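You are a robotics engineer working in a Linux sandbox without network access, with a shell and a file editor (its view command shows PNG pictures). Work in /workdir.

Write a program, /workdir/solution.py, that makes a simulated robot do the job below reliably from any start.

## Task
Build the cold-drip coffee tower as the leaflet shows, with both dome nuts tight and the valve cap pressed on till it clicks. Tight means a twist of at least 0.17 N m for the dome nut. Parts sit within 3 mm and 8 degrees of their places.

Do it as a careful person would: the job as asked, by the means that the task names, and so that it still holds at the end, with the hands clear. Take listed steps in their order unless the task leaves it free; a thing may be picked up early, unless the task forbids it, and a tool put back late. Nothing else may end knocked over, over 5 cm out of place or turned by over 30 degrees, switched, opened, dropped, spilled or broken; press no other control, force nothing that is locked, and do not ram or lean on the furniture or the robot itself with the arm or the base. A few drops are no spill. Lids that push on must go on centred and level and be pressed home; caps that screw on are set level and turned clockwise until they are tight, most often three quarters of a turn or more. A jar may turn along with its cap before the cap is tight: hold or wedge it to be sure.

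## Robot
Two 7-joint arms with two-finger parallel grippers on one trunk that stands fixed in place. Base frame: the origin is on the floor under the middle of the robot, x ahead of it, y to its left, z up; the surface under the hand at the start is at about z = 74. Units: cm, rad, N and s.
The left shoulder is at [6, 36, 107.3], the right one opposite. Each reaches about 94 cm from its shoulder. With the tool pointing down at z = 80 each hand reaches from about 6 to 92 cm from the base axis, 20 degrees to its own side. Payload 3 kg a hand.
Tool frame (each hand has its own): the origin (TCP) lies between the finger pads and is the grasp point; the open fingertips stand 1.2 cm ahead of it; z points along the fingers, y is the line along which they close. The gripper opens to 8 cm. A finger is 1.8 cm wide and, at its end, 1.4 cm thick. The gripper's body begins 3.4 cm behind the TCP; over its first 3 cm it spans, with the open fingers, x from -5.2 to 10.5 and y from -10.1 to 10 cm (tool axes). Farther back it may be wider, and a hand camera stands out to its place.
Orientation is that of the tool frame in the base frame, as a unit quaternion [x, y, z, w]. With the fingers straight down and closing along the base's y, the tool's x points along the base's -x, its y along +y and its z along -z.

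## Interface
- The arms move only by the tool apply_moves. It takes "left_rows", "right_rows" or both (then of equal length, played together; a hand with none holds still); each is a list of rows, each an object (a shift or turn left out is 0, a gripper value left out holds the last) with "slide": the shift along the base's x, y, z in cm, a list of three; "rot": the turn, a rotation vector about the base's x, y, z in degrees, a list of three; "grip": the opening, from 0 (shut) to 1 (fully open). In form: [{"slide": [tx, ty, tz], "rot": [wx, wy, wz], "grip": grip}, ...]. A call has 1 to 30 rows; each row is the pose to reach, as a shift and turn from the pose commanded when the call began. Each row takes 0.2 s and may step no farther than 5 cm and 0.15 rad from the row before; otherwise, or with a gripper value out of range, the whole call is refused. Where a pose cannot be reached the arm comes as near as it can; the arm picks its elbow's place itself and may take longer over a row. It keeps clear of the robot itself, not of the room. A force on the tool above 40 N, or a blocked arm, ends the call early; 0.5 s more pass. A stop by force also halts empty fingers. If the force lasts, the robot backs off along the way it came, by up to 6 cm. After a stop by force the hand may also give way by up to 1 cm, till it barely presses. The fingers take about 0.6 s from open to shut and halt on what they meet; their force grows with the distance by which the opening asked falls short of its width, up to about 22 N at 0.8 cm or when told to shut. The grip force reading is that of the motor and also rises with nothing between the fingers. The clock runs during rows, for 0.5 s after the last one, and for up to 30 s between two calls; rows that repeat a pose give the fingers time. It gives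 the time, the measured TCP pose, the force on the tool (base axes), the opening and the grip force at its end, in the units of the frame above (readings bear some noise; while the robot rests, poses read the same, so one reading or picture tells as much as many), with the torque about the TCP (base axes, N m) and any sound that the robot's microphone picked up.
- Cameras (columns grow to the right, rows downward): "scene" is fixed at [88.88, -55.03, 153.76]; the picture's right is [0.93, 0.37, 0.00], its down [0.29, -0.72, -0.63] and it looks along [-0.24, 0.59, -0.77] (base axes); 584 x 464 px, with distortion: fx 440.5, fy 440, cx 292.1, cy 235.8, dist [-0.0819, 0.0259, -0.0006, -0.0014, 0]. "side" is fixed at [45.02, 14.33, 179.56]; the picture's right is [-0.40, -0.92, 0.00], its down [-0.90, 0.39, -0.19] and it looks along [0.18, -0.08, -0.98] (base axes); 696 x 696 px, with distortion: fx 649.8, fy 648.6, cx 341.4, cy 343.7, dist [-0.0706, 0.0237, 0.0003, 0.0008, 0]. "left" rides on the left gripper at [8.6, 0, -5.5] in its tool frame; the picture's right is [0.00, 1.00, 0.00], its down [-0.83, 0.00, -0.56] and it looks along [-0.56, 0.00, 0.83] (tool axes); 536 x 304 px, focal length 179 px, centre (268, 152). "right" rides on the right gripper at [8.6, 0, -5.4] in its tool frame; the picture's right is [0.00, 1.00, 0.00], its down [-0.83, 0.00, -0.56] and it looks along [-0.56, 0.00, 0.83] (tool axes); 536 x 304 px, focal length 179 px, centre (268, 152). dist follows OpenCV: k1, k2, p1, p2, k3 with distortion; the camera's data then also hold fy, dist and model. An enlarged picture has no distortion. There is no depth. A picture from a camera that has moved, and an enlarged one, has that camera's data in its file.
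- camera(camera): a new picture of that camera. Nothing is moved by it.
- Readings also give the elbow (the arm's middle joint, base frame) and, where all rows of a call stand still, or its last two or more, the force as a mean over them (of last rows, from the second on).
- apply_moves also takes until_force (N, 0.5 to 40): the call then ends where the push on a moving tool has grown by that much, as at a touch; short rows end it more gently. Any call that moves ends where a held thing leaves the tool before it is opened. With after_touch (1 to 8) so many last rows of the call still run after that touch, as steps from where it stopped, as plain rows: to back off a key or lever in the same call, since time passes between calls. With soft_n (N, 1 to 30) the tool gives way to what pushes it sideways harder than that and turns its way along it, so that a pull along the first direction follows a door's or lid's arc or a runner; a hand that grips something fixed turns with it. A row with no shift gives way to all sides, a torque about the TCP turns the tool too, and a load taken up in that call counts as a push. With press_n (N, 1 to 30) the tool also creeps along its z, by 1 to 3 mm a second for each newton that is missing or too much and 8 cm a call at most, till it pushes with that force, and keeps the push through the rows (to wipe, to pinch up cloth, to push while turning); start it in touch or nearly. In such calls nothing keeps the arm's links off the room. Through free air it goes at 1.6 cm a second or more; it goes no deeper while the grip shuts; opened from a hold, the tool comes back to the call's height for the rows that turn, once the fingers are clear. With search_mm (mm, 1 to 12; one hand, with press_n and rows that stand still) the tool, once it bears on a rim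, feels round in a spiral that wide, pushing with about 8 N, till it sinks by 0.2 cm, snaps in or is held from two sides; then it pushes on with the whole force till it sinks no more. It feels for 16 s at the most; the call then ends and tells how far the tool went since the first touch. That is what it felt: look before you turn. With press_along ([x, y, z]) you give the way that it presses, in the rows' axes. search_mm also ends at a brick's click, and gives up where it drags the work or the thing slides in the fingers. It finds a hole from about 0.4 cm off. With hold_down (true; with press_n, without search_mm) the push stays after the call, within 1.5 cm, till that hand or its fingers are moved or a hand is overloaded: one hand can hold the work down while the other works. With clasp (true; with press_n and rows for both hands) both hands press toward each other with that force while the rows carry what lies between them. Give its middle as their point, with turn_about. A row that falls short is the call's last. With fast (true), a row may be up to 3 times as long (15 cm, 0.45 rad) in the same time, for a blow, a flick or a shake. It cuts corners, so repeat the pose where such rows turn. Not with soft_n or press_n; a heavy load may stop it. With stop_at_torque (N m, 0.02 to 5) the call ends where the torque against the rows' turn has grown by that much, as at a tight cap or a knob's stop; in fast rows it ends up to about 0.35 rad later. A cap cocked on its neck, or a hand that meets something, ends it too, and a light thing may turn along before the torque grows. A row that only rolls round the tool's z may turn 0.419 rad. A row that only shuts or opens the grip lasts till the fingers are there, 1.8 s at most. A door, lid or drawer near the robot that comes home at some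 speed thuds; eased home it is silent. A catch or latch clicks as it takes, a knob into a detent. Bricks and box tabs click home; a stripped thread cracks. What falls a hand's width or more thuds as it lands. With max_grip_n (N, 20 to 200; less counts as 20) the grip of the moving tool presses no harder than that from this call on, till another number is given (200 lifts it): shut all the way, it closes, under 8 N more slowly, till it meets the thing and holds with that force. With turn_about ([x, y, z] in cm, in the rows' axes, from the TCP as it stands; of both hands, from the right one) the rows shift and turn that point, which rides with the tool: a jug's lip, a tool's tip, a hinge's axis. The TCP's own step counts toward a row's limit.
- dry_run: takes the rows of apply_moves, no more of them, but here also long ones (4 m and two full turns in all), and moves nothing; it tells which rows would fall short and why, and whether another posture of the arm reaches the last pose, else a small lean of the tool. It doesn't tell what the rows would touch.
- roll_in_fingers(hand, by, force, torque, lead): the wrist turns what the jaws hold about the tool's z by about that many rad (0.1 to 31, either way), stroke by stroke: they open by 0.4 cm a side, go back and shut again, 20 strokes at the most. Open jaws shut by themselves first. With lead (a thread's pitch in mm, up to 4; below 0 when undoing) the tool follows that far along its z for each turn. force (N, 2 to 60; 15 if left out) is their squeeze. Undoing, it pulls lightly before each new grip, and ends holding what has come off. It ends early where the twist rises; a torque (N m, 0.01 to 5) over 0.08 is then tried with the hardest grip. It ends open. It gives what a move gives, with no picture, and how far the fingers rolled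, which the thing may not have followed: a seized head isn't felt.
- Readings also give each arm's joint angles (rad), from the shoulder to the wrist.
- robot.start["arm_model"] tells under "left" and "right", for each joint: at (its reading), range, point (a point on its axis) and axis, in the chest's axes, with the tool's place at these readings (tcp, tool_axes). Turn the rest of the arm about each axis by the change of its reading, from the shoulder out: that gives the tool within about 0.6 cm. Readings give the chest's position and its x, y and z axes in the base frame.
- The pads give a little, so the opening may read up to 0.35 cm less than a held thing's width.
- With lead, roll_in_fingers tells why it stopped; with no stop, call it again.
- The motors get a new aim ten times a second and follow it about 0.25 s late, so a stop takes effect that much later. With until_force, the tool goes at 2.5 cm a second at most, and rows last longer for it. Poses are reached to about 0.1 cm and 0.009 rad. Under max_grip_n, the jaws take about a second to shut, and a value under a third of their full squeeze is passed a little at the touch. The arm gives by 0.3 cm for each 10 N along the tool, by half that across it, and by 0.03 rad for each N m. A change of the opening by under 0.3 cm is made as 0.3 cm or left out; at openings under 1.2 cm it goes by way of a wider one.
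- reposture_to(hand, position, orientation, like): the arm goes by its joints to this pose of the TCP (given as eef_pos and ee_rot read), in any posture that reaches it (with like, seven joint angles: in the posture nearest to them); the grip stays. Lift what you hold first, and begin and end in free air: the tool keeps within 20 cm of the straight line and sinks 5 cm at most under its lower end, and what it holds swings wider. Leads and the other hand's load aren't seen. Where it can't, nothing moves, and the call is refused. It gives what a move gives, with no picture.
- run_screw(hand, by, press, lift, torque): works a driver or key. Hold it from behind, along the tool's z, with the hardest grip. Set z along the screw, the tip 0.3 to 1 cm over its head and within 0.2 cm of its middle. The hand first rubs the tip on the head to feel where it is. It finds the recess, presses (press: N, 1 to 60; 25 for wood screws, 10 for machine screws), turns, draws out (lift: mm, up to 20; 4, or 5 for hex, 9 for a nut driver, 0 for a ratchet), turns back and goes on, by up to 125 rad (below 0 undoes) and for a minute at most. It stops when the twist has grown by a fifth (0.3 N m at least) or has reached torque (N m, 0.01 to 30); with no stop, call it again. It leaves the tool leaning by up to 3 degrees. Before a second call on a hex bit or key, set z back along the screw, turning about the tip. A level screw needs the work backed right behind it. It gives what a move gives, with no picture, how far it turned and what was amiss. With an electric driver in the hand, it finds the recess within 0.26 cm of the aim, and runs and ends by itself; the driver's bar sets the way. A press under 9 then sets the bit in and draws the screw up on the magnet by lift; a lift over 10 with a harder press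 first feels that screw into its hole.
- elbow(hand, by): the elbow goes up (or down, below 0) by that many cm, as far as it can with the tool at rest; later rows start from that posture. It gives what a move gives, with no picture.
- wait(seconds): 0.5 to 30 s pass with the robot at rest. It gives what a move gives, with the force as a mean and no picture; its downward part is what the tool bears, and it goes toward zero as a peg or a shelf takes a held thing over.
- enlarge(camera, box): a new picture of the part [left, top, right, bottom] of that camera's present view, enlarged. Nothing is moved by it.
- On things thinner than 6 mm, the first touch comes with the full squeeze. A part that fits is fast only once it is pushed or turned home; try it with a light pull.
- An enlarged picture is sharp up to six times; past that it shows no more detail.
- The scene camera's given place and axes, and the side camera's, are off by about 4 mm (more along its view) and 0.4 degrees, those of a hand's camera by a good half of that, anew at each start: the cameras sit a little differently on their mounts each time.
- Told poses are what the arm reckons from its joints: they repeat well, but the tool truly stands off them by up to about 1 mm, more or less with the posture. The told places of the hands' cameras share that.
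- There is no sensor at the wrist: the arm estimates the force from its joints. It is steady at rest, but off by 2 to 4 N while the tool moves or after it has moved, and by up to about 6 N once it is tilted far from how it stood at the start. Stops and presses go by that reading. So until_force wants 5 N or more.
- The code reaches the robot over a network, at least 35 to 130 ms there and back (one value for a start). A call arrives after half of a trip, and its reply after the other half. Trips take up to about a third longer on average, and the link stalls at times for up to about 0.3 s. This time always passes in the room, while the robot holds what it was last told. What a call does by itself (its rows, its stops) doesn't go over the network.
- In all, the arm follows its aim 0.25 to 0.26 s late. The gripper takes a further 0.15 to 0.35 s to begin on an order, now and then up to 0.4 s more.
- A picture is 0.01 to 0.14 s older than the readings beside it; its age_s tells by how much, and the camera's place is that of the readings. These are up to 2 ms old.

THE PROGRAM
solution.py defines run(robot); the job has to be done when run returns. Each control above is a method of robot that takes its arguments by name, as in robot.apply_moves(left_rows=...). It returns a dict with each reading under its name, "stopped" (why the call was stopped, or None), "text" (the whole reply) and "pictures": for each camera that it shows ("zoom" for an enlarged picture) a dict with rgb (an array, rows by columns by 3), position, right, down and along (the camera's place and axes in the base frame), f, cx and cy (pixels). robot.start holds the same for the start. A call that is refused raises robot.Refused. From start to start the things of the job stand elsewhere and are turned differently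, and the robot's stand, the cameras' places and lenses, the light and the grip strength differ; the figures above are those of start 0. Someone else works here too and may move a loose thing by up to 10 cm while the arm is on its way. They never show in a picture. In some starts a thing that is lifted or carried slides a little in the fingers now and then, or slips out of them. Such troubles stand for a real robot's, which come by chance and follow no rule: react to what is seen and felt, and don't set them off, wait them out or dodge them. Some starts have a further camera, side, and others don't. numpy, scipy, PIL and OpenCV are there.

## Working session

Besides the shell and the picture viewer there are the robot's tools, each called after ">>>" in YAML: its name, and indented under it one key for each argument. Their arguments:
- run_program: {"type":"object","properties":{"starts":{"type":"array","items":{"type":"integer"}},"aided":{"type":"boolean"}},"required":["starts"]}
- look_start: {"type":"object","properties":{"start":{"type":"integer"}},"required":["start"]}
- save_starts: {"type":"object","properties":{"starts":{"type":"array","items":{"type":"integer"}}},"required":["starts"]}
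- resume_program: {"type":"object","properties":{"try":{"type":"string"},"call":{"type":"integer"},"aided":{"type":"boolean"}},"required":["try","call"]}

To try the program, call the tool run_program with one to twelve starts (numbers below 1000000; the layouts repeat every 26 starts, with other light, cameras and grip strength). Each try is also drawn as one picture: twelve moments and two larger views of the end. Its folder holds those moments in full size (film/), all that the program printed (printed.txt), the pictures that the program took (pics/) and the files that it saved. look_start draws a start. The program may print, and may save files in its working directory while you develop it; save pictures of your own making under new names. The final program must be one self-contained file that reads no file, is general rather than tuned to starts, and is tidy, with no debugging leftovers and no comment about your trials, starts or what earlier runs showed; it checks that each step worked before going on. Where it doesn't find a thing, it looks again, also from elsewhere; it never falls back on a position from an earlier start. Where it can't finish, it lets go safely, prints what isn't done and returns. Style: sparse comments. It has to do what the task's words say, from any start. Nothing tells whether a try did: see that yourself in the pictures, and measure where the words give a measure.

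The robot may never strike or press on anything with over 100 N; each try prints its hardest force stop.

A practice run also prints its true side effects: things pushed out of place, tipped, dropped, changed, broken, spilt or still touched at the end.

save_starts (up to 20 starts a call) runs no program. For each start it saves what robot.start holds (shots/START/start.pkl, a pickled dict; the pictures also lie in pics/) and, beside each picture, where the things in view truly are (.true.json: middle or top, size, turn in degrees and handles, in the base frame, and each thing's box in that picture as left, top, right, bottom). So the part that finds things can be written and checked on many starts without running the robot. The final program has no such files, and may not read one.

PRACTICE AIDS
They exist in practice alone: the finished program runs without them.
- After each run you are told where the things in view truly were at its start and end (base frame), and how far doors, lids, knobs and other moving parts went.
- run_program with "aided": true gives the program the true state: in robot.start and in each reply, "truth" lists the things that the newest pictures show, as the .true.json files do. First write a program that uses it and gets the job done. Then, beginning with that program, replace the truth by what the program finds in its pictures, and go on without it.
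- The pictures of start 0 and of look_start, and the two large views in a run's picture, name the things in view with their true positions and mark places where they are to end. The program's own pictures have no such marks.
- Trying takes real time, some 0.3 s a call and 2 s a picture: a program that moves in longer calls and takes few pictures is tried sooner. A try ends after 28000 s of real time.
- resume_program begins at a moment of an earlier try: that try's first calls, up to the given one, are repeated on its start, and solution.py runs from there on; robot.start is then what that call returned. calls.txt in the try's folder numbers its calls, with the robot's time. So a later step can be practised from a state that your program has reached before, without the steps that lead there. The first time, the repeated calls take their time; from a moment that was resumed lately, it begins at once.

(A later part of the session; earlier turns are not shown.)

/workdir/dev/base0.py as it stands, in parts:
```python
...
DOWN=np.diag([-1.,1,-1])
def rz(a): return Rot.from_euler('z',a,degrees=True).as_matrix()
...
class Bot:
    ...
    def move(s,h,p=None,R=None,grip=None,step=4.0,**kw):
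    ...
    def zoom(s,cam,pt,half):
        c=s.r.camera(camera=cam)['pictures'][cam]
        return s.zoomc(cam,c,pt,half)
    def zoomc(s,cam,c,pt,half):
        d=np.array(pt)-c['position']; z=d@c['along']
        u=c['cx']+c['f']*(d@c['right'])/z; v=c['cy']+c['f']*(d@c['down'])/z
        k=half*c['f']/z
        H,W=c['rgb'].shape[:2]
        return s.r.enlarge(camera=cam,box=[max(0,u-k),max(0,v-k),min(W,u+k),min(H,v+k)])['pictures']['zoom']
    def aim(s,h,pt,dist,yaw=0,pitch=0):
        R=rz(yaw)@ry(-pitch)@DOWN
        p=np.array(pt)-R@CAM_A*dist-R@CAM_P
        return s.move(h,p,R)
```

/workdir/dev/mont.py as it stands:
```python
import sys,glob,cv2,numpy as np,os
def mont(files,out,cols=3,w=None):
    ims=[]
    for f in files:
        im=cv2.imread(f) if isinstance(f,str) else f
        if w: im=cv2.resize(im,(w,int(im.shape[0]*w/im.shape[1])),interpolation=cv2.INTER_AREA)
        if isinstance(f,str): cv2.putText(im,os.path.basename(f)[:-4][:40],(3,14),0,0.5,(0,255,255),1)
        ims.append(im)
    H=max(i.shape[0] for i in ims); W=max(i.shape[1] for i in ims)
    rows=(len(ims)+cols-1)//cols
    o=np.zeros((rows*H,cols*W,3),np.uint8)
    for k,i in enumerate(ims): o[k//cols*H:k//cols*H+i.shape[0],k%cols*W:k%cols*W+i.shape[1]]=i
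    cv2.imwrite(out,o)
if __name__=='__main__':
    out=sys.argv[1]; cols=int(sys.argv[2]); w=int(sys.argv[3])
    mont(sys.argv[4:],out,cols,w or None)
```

```bash
cd /workdir; P=runs/005_start3/pics; cut -c1-200 runs/005_start3/printed.txt | head -70; python3 dev/mont.py v/a.png 3 0 $P/*zoom.png
```

```text
{'name': 'tower base', 'centre': [56.8, -3.0, 76.1], 'size': [19.0, 10.0, 4.3], 'yaw': -90.0, 'tilt': 0, 'foot_top_z': [74.0, 78.3]}
{'name': 'lower post', 'centre': [74.7, -24.6, 81.8], 'size': [2.0, 2.0, 13.7], 'yaw': -92.0, 'tilt': 0, 'foot_top_z': [75.0, 88.7]}
{'name': 'upper post', 'centre': [74.4, -33.8, 81.1], 'size': [2.0, 2.0, 12.2], 'yaw': -92.0, 'tilt': 0, 'foot_top_z': [75.0, 87.2]}
{'name': 'tower shelf', 'centre': [52.7, -31.7, 76.0], 'size': [17.0, 5.6, 1.2], 'yaw': -77.0, 'tilt': 0, 'foot_top_z': [75.4, 76.6]}
{'name': 'lower post', 'centre': [74.6, -29.2, 81.8], 'size': [2.0, 2.0, 13.7], 'yaw': -92.0, 'tilt': 0, 'foot_top_z': [75.0, 88.7]}
{'name': 'upper post', 'centre': [74.2, -38.4, 81.1], 'size': [2.0, 2.0, 12.2], 'yaw': -92.0, 'tilt': 0, 'foot_top_z': [75.0, 87.2]}
{'name': 'tower shelf', 'centre': [61.5, -29.6, 76.0], 'size': [17.0, 5.6, 1.2], 'yaw': -77.0, 'tilt': 0, 'foot_top_z': [75.4, 76.6]}
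{'name': 'coffee flask', 'centre': [54.8, 13.9, 77.9], 'size': [5.8, 5.8, 7.8], 'yaw': -160.0, 'tilt': 0, 'foot_top_z': [74.0, 81.8]}
{'name': 'flask funnel', 'centre': [45.6, 18.0, 74.8], 'size': [5.2, 5.2, 1.7], 'yaw': -51.0, 'tilt': 0, 'foot_top_z': [74.0, 75.7]}
{'name': 'brew glass', 'centre': [69.3, -5.7, 78.2], 'size': [5.2, 5.2, 8.4], 'yaw': -16.0, 'tilt': 0, 'foot_top_z': [74.0, 82.4]}
{'name': 'water tank', 'centre': [77.7, -6.5, 78.8], 'size': [5.8, 5.8, 9.6], 'yaw': 19.0, 'tilt': 0, 'foot_top_z': [74.0, 83.6]}
{'name': 'filter disc', 'centre': [43.9, -21.8, 76.2], 'size': [4.4, 4.4, 4.5], 'yaw': 171.0, 'tilt': 0, 'foot_top_z': [74.0, 78.5]}
{'name': 'drip sieve', 'centre': [55.7, 28.2, 74.7], 'size': [5.5, 5.5, 1.5], 'yaw': -50.0, 'tilt': 0, 'foot_top_z': [74.0, 75.5]}
{'name': 'valve needle', 'centre': [74.0, -43.1, 79.8], 'size': [1.2, 1.2, 10.8], 'yaw': -92.0, 'tilt': 0, 'foot_top_z': [74.4, 85.2]}
{'name': 'tank lid', 'centre': [44.3, -5.7, 74.8], 'size': [5.8, 5.8, 1.6], 'yaw': -129.0, 'tilt': 0, 'foot_top_z': [74.0, 75.6]}
{'name': 'dome nut', 'centre': [53.0, -15.9, 74.9], 'size': [2.5, 2.5, 1.8], 'yaw': 48.0, 'tilt': 0, 'foot_top_z': [74.0, 75.8]}
glass width 5.13 21.0 [69.26, -5.75, 80.52] [1.0, -0.9, 0.4]
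 side [50.03, -13.94, 111.99] [0.708, -0.706, 0.0, 0.0] [0.1, -0.9, -0.2]
lid width 5.72 20.7 [44.38, -5.73, 75.43] [2.0, 0.4, 1.2]
 side [49.98, -13.99, 111.98] [0.708, -0.706, 0.001, 0.0] [0.8, 0.1, 0.8]
disc width 1.31 21.1 [43.84, -21.88, 77.9] [0.6, 0.9, 1.1]
 side [50.0, -13.98, 111.99] [0.708, -0.707, -0.002, -0.002] [0.6, 0.1, 0.0]
nut width 2.39 21.7 [53.1, -15.98, 75.42] [0.8, 0.8, 0.0]
 side [49.99, -13.96, 112.02] [-0.706, 0.708, -0.002, 0.001] [0.7, 0.5, 1.2]
STOP stopped in row 9 (right hand): the force on the tool changed by as much as was asked; the commanded pose now lies on the row's line, as far along as the tool got
lp width 1.96 20.9 [74.7, -24.7, 85.61] [0.3, -0.9, -1.2]
 side [49.96, -13.92, 112.08] [-0.705, 0.709, 0.002, 0.001] [-0.5, -0.6, -0.2]
up width 1.98 21.0 [74.41, -33.93, 84.24] [1.6, -1.5, 0.8]
 side [50.01, -13.96, 112.04] [0.708, -0.706, 0.001, 0.0] [0.9, 0.7, 0.1]
needle width 1.16 20.6 [74.04, -43.05, 84.25] [0.7, -0.2, 0.8]
 side [49.98, -13.99, 112.04] [-0.706, 0.708, 0.001, -0.001] [2.0, -0.1, -1.0]
shelf width 5.57 20.6 [52.71, -31.7, 76.44] [2.1, -0.5, -1.0]
 side [50.02, -13.91, 112.04] [-0.706, 0.708, -0.001, -0.001] [0.2, 1.4, -0.8]
```

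View /workdir/v/a.png

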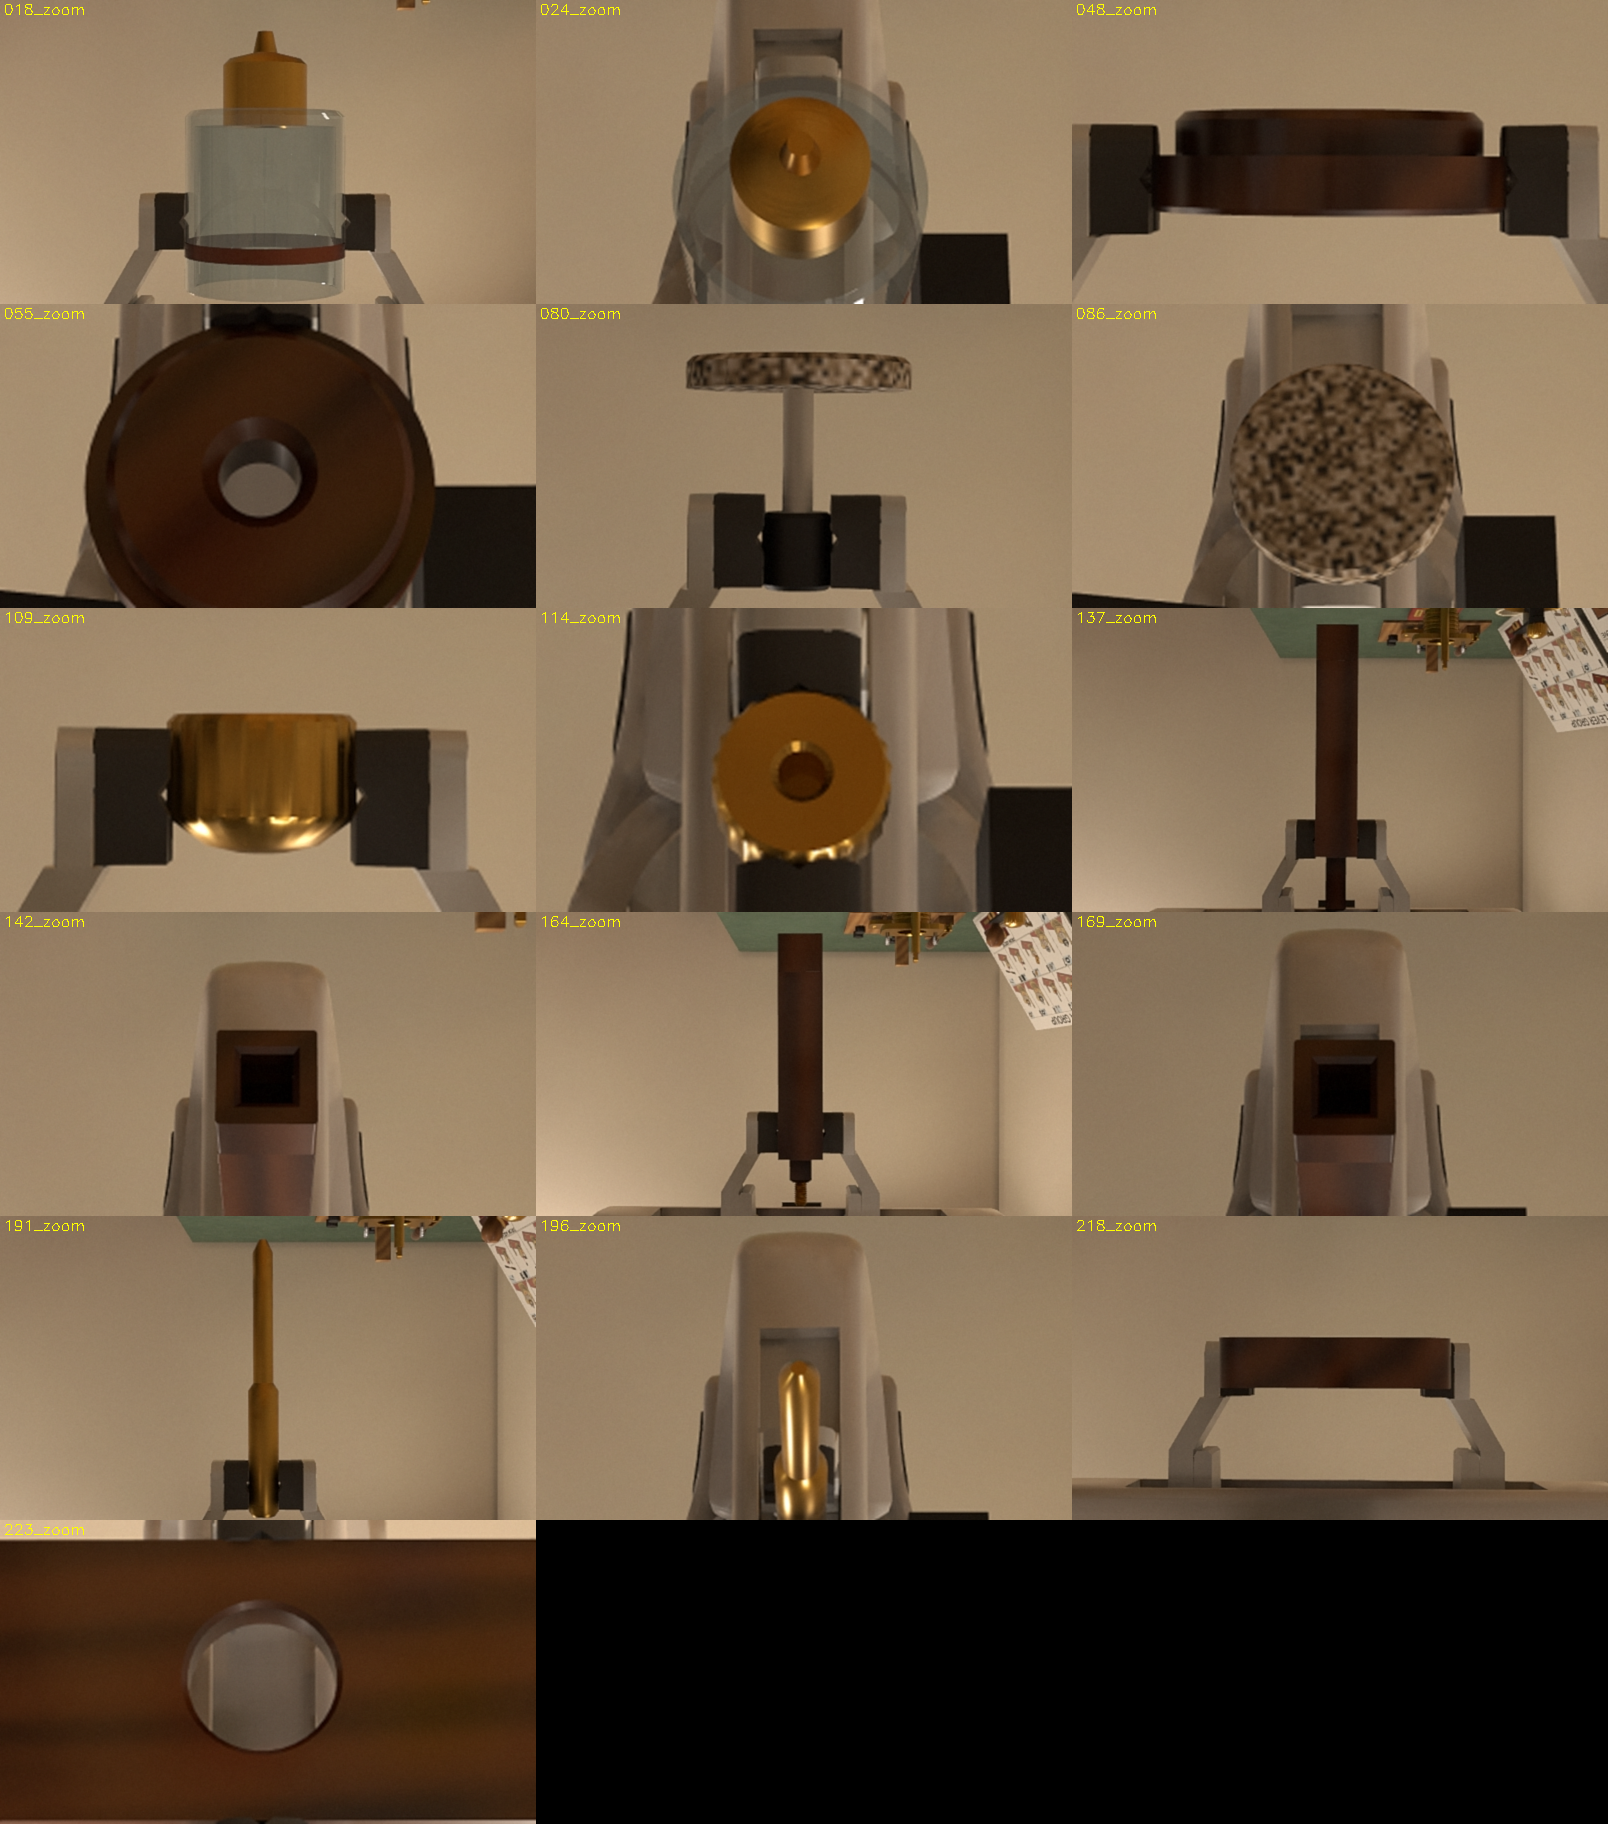

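View /workdir/runs/005_start3/film.png

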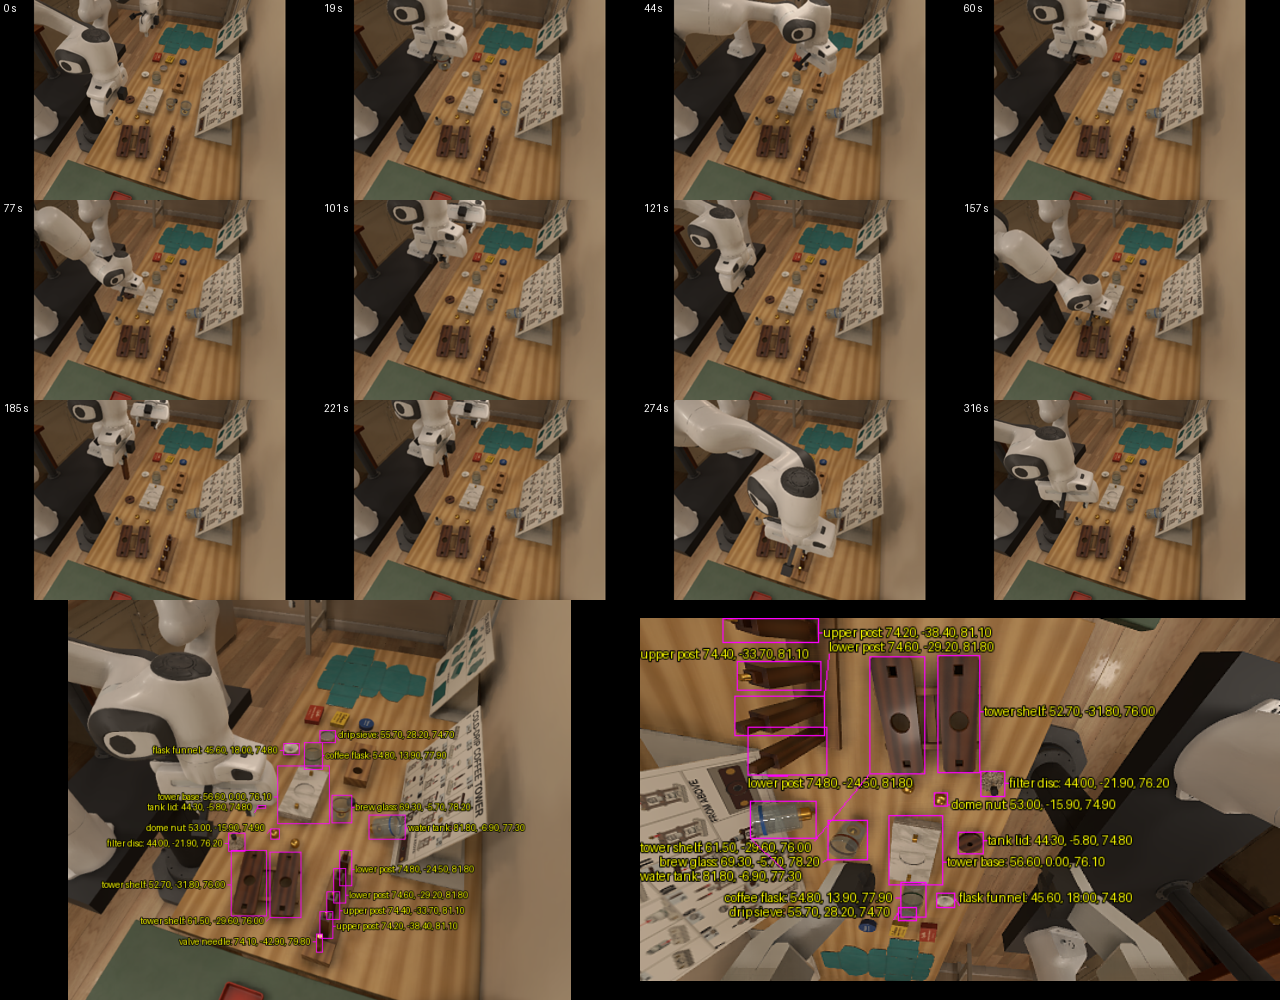

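```bash
cd /workdir; P=runs/005_start3/pics; ls $P/*right.png | tr '\n' ' '; python3 dev/mont.py v/b.png 3 0 $P/*right.png $P/017_left.png $P/023_left.png
```

```text
runs/005_start3/pics/000_right.png runs/005_start3/pics/003_right.png runs/005_start3/pics/015_right.png runs/005_start3/pics/045_right.png runs/005_start3/pics/076_right.png runs/005_start3/pics/105_right.png runs/005_start3/pics/133_right.png runs/005_start3/pics/161_right.png runs/005_start3/pics/187_right.png runs/005_start3/pics/214_right.png 
```

View /workdir/v/b.png

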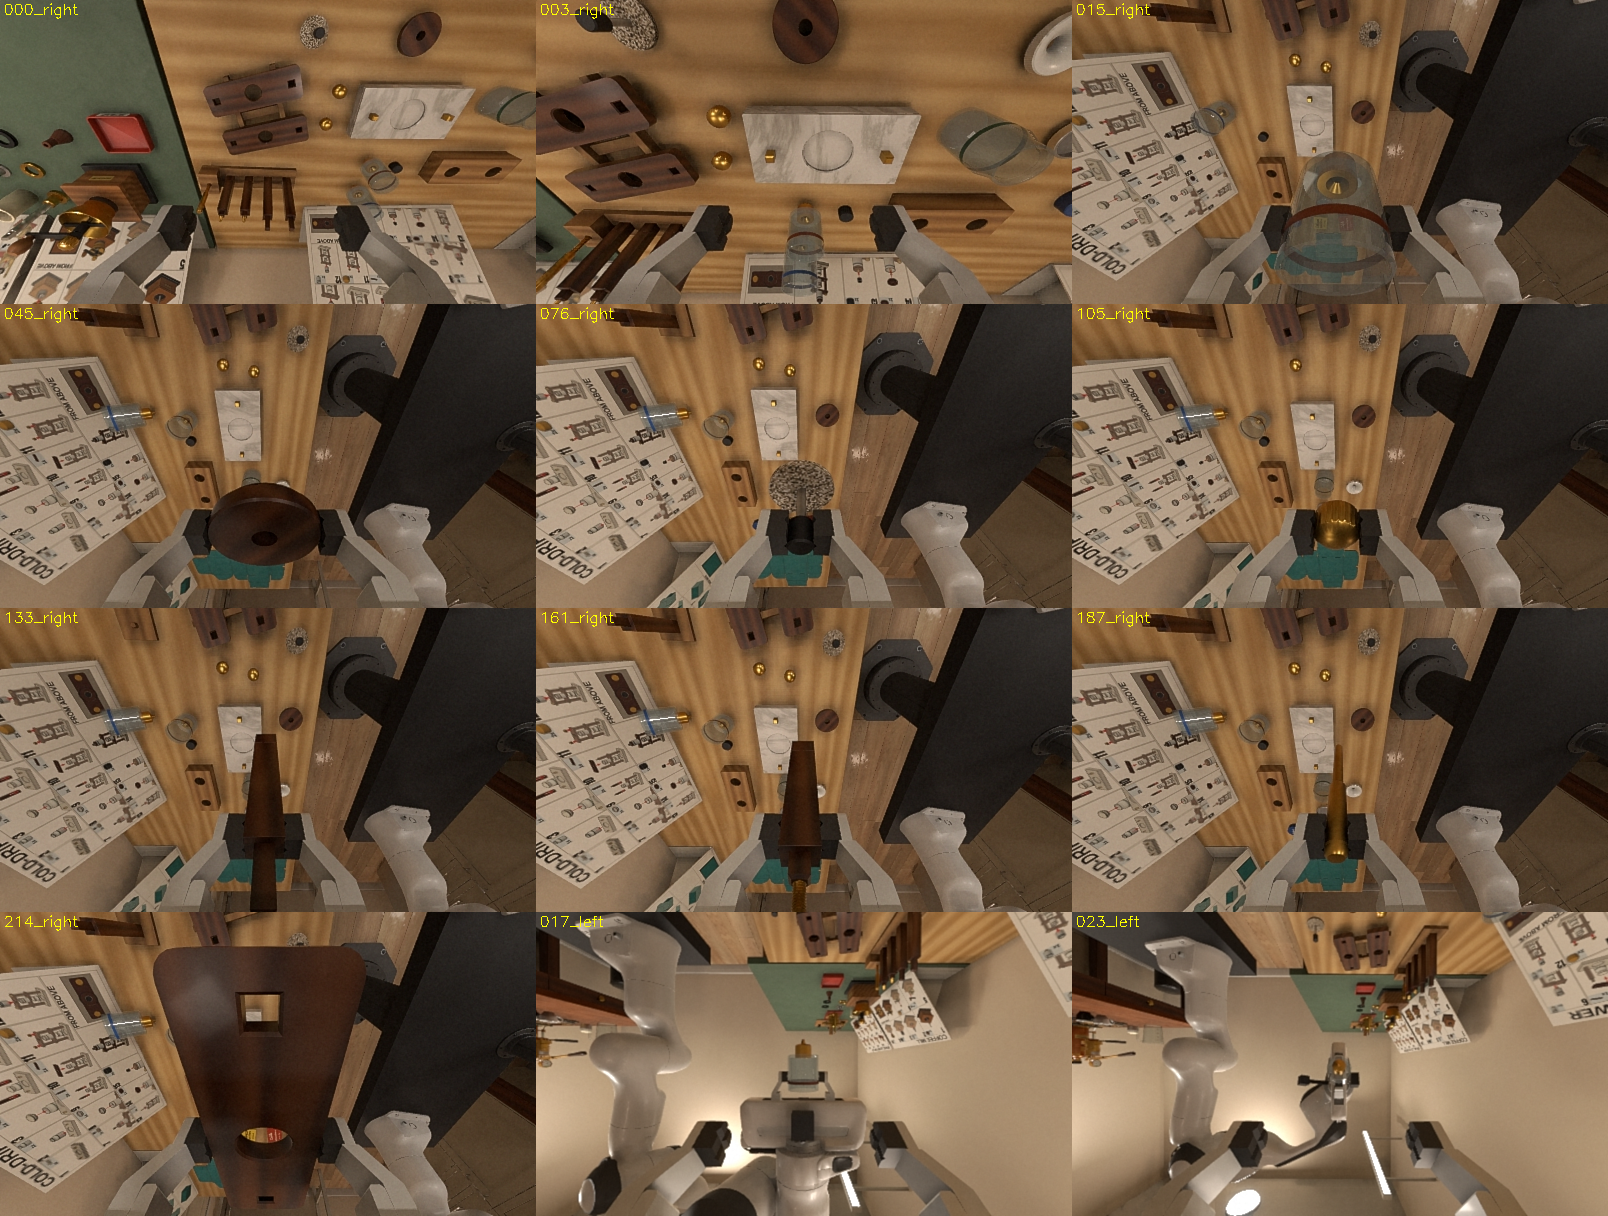

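```bash
cd /workdir; cat > dev/grid.py <<'EOF'
import json,cv2,numpy as np
def load(f):
    c=json.load(open(f[:-4]+'.json')); c={k:np.array(v) if isinstance(v,list) else v for k,v in c.items()}
    c['img']=cv2.imread(f); return c
def proj(c,P):
    d=np.asarray(P)-c['position']; z=d@c['along']
    return np.stack([c['cx']+c['f']*(d@c['right'])/z-.5,c['cy']+c['f']*(d@c['down'])/z-.5],-1)
def plane(c,O,U,V,ur,vr,s=100,gain=1.0,step=0.5):
    u=np.arange(ur[0],ur[1],1/s); v=np.arange(vr[1],vr[0],-1/s)
    P=np.array(O)+u[None,:,None]*np.array(U)+v[:,None,None]*np.array(V)
    m=proj(c,P).astype(np.float32)
    im=cv2.remap(c['img'],m[...,0],m[...,1],cv2.INTER_CUBIC)
    im=(255*np.clip(im/255.*gain,0,1)**0.7).astype(np.uint8)
    o=im.copy()
    for a in np.arange(np.ceil(ur[0]/step)*step,ur[1],step):
        x=int(round((a-ur[0])*s)); cv2.line(o,(x,0),(x,o.shape[0]),(255,255,0),1)
        if abs(a-round(a))<.01: cv2.putText(im,f'{a:g}',(x+2,12),0,.45,(0,255,255),1);cv2.putText(o,f'{a:g}',(x+2,12),0,.45,(0,255,255),1)
    for a in np.arange(np.ceil(vr[0]/step)*step,vr[1],step):
        y=int(round((vr[1]-a)*s)); cv2.line(o,(0,y),(o.shape[1],y),(255,255,0),1)
        if abs(a-round(a))<.01: cv2.putText(im,f'{a:g}',(2,y-2),0,.45,(0,255,255),1);cv2.putText(o,f'{a:g}',(2,y-2),0,.45,(0,255,255),1)
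    return cv2.addWeighted(im,.7,o,.3,0)
EOF
python3 - <<'EOF'
import sys; sys.path.insert(0,'dev')
from grid import *; from mont import mont
A='runs/004_start0/pics/'; B='runs/005_start3/pics/'
X=(1,0,0);Z=(0,0,1)
ims=[plane(load(A+'019_zoom.png'),(49.98,9.98,112-5.2),X,Z,(-3.3,3.3),(-.6,8.4),80),
plane(load(A+'096_zoom.png'),(49.97,10.05,112.02-7.55),X,Z,(-3.3,3.3),(-.6,10.4),80),
plane(load(B+'018_zoom.png'),(50.03,-13.94,111.99-6.52),X,Z,(-3.3,3.3),(-.6,9),80)]
mont(ims,'v/a.png',3)
ims=[plane(load(A+'044_zoom.png'),(49.99,10.01,112.02-1.46),X,Z,(-3.3,3.3),(-.5,2.5),120),
plane(load(A+'070_zoom.png'),(50.02,9.97,112.05-1.51),X,Z,(-3.3,3.3),(-.5,2.5),120),
plane(load(B+'048_zoom.png'),(49.98,-13.99,111.98-1.43),X,Z,(-3.3,3.3),(-.5,2.5),120),
plane(load(B+'109_zoom.png'),(49.99,-13.96,112.02-1.42),X,Z,(-3.3,3.3),(-.5,2.5),120),
plane(load(B+'080_zoom.png'),(50,-13.98,111.99-3.9),X,Z,(-3.3,3.3),(-.5,5),120),
plane(load(B+'218_zoom.png'),(50.02,-13.91,112.04),X,Z,(-7,7),(-2,7),56)]
mont(ims,'v/b.png',2)
ims=[plane(load(B+'137_zoom.png'),(49.96,-13.92+1,112.08-10.61),X,Z,(-3.7,3.7),(-.6,14.4),66),
plane(load(B+'164_zoom.png'),(50.01,-13.96+1,112.04-9.24),X,Z,(-3.7,3.7),(-.6,14.4),66),
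plane(load(B+'191_zoom.png'),(49.98,-13.99,112.04-9.85),X,Z,(-3.7,3.7),(-.6,14.4),66)]
mont(ims,'v/c.png',3)
EOF
```

```text
(no output)
```

View /workdir/v/a.png

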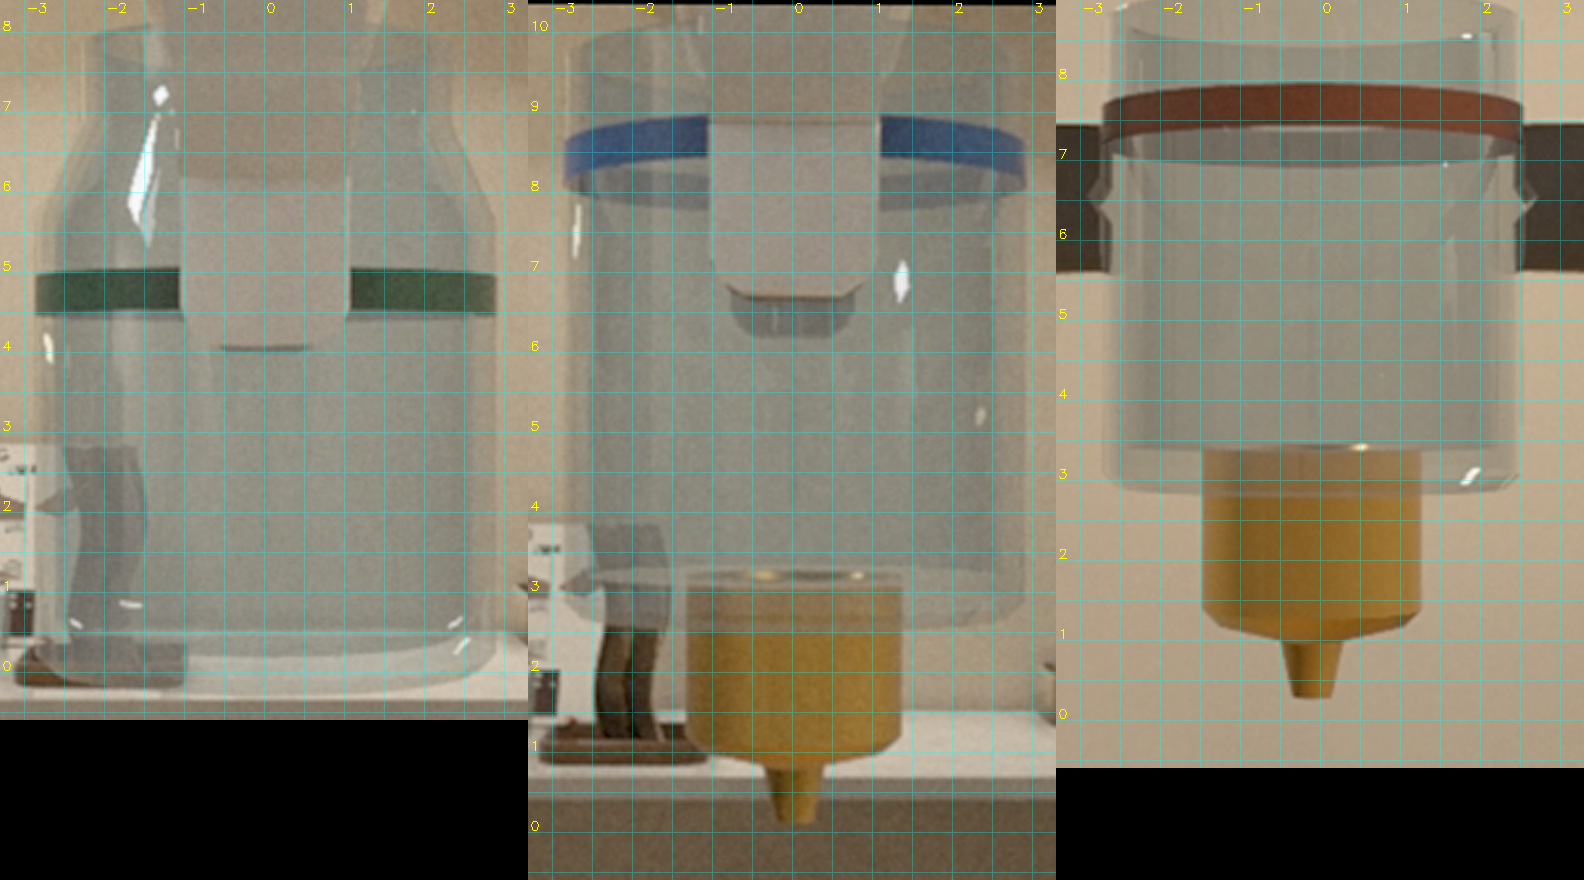

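View /workdir/v/b.png

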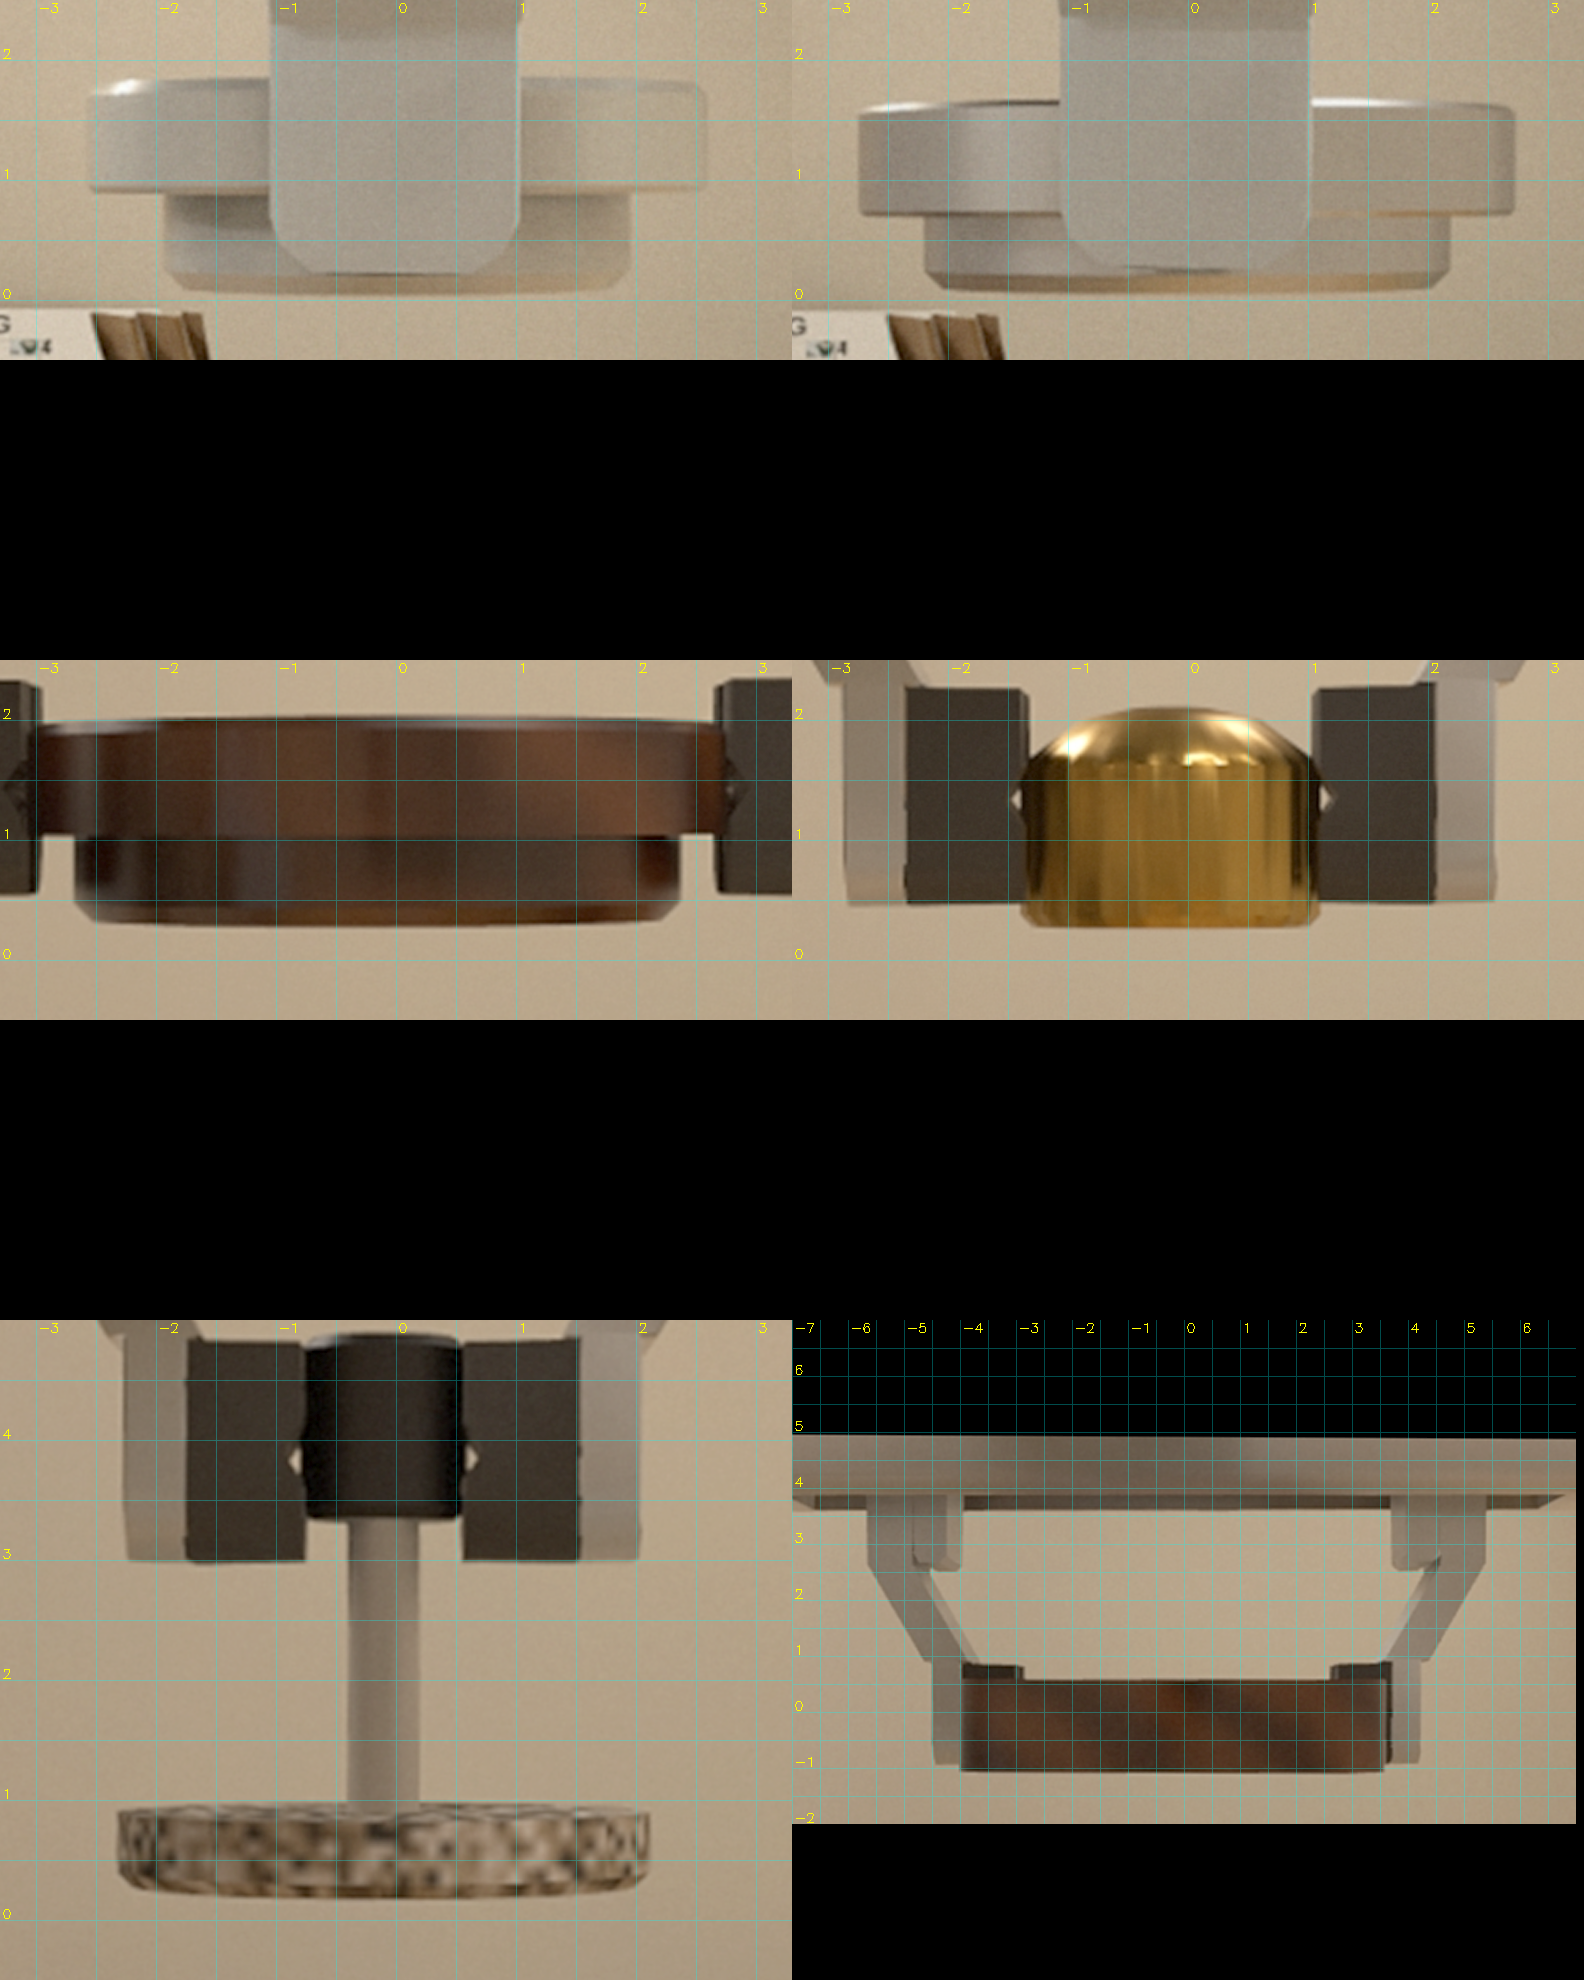

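View /workdir/v/c.png

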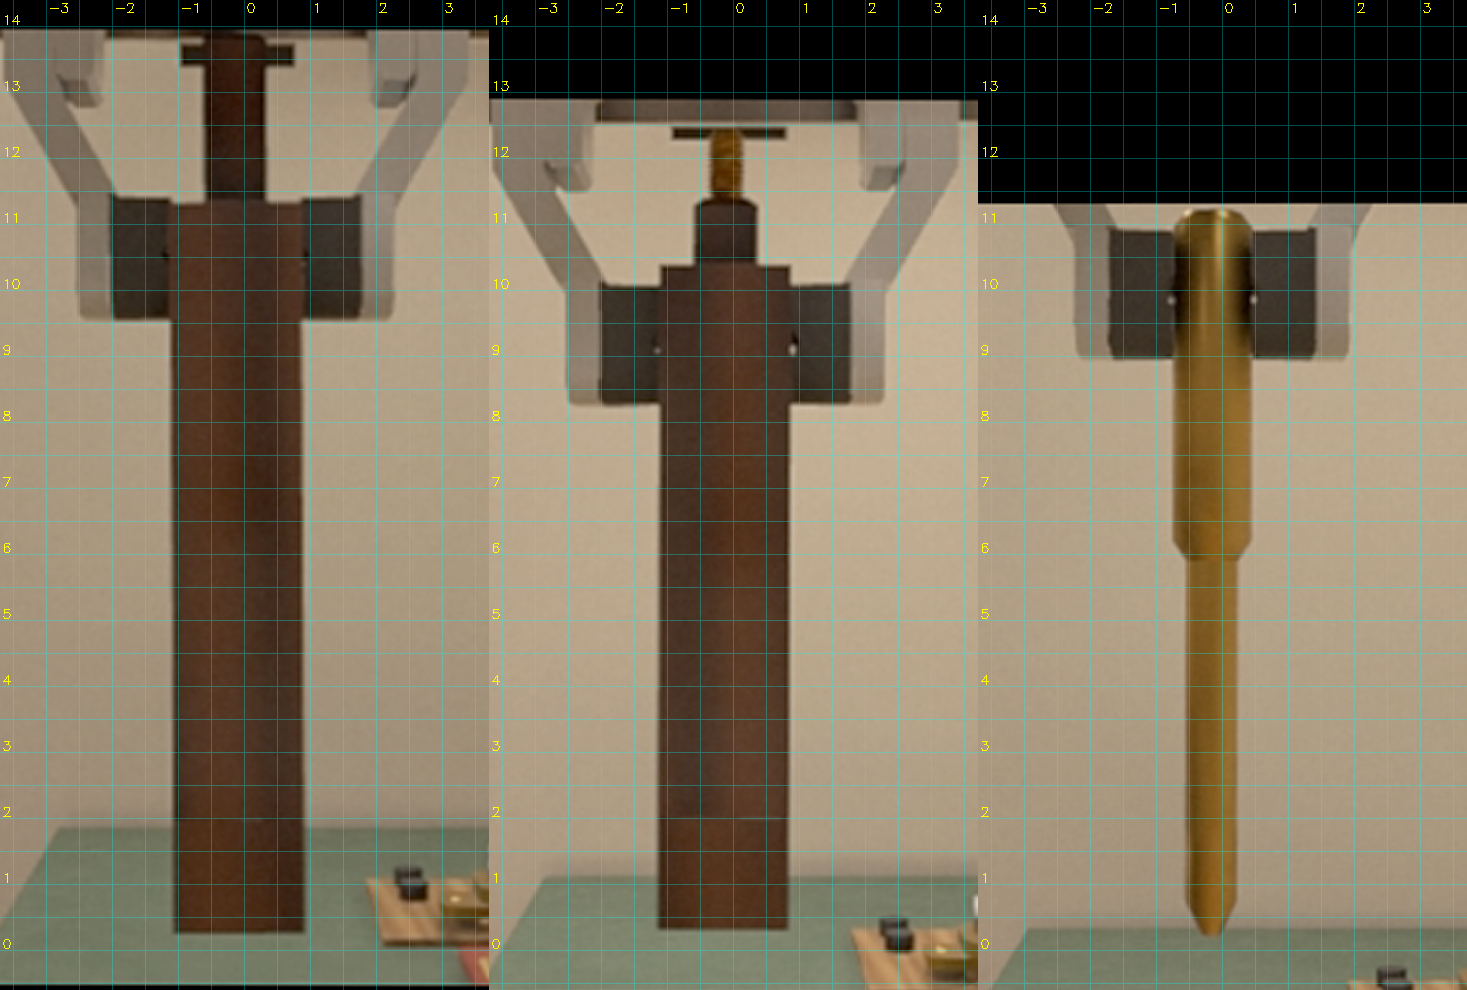

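```bash
cd /workdir; cat > dev/e4.py <<'EOF'
def run(robot):
    b=Bot(robot)
    b.move('left',[42,48,112],DOWN)
    b.move('right',[45,-35,112],DOWN)
    print(robot.dry_run(right_rows=[{'slide':[30,10,-30]},{'slide':[55,10,-30]}]))
    def v(h,pt,dist,yaw,pitch,half):
        b.aim(h,pt,dist,yaw,pitch); b.r.wait(seconds=.5); b.zoom(h,pt,half)
    v('right',[70.5,-0.6,77],30,21+90-180,-34,6)
    v('right',[70.5,-0.6,76.5],30,21+90,25,5)
    b.move('right',[55,-15,105],DOWN)
    v('right',[55,-1.5,75],22,60,25,1.6)
    v('right',[55,-1.5,75],22,0,0,1.6)
    v('right',[57,-25.2,76.6],28,-7,-34,5.5)
    v('right',[61,-25.7,75],32,83,-34,10)
    v('right',[61,-25.7,75],32,83,25,5)
    v('right',[77.6,-22,80],34,0,30,9)
    v('right',[77.6,-22,75],38,0,-25,9)
    b.move('right',[42,-48,112],DOWN)
    v('left',[75,27,77],30,0,-34,7)
    v('left',[75,27,76],30,0,20,7)
    v('left',[64,48,76],34,0,-34,10)
    b.move('left',[55,25,112],DOWN)
    robot.camera(camera='left')
    robot.camera(camera='scene')
    robot.camera(camera='side')
    b.aim('right',[50,25,125],50,90,56)
    b.zoom('right',[50,25,125],22)
    b.move('left',[55,25,112],rz(-90)@DOWN)
    b.zoom('right',[50,25,125],22)
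    print(b.st['text'])
EOF
cat dev/base0.py dev/e4.py > solution.py
```

```text
(no output)
```

>>> run_program:
  starts: [0]

```text
start 0: the program ran to its end; ended at 67 s after 63 calls; force stops 0; side effects: none; picture: runs/006_start0/film.png
truly, at the start (base frame, cm): tower base middle [70.5, -0.6, 76.1], turned 21.0 degrees; lower post middle [77.8, -12.9, 81.8], turned -91.0 degrees; upper post middle [77.6, -22.1, 81.1], turned -91.0 degrees; tower shelf middle [57.0, -25.2, 76.0], turned -97.0 degrees; lower post middle [77.7, -17.5, 81.8], turned -91.0 degrees; upper post middle [77.5, -26.7, 81.1], turned -91.0 degrees; tower shelf middle [65.9, -26.3, 76.0], turned -97.0 degrees; coffee flask middle [47.3, 14.9, 77.9], turned 23.0 degrees; flask funnel middle [57.4, 24.4, 74.8], turned 174.0 degrees; brew glass middle [89.7, 31.2, 78.2], turned 161.0 degrees; water tank middle [60.9, 38.9, 78.8], turned 109.0 degrees; filter disc middle [53.1, -8.9, 76.2], turned -58.0 degrees; drip sieve middle [69.2, 12.7, 74.7], turned 142.0 degrees; valve needle middle [77.4, -31.4, 79.8], turned -91.0 degrees; tank lid middle [76.4, 40.6, 74.8], turned 73.0 degrees; dome nut middle [45.7, 6.3, 74.9], turned -2.0 degrees
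truly, at the end (base frame, cm): tower base middle [70.5, -0.6, 76.1], turned 21.0 degrees; lower post middle [77.8, -12.9, 81.8], turned -91.0 degrees; upper post middle [77.6, -22.1, 81.1], turned -91.0 degrees; tower shelf middle [57.0, -25.2, 76.0], turned -97.0 degrees; lower post middle [77.7, -17.5, 81.8], turned -91.0 degrees; upper post middle [77.5, -26.7, 81.1], turned -91.0 degrees; tower shelf middle [65.9, -26.3, 76.0], turned -97.0 degrees; coffee flask middle [47.3, 14.9, 77.9], turned 23.0 degrees; flask funnel middle [57.4, 24.4, 74.8], turned 174.0 degrees; brew glass middle [89.7, 31.2, 78.2], turned 161.0 degrees; water tank middle [60.9, 38.9, 78.8], turned 109.0 degrees; filter disc middle [53.1, -8.9, 76.2], turned -58.0 degrees; drip sieve middle [69.2, 12.7, 74.7], turned 142.0 degrees; valve needle middle [77.4, -31.4, 79.8], turned -91.0 degrees; tank lid middle [76.4, 40.6, 74.8], turned 73.0 degrees; dome nut middle [45.7, 6.3, 74.9], turned -2.0 degrees
{'stopped': None, 'text': 'right hand would fall short: row 2 (row 2: the arm is stretched; short by 14.2 cm and 0.0 rad; no clear posture reaches the last pose from here)', 'right hand would fall short': 'row 2 (row 2: the arm is stretched; short by 14.2 cm and 0.0 rad; no clear posture reaches the last pose from here)', 'pictures': {}}
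clock: 66.9
left_eef_pos: [55.03, 25.02, 111.97]
left_ee_rot: [0.71, 0.704, -0.002, -0.002]
left_wrist_force: [-0.6, 0.1, -1.0]
left_torque: [-0.01, -0.09, -0.02]
left_gripper_width: 7.99
left_finger_force: 0.1
left_joint angles: [0.339, -0.168, -0.112, 2.131, -0.019, 1.182, -1.346]
left_elbow: [9.01, 35.91, 139.81]
right_eef_pos: [49.98, -15.7, 128.93]
right_ee_rot: [-0.624, 0.626, 0.332, 0.33]
right_wrist_force: [2.8, -2.2, -0.9]
right_torque: [0.25, 0.26, 0.22]
right_gripper_width: 7.99
right_finger_force: 0.0
right_joint angles: [1.749, -1.229, -1.005, 2.187, -0.356, 1.0, -0.721]
right_elbow: [17.81, -62.6, 122.11]
left joints allow a turn about the tool's z of: [2.269, -3.491]
chest position: [0.0, -0.01, 107.3]
chest axes: [[1.0, 0.0, 0.0], [0.0, 1.0, 0.0], [0.0, 0.0, 1.0]]
```

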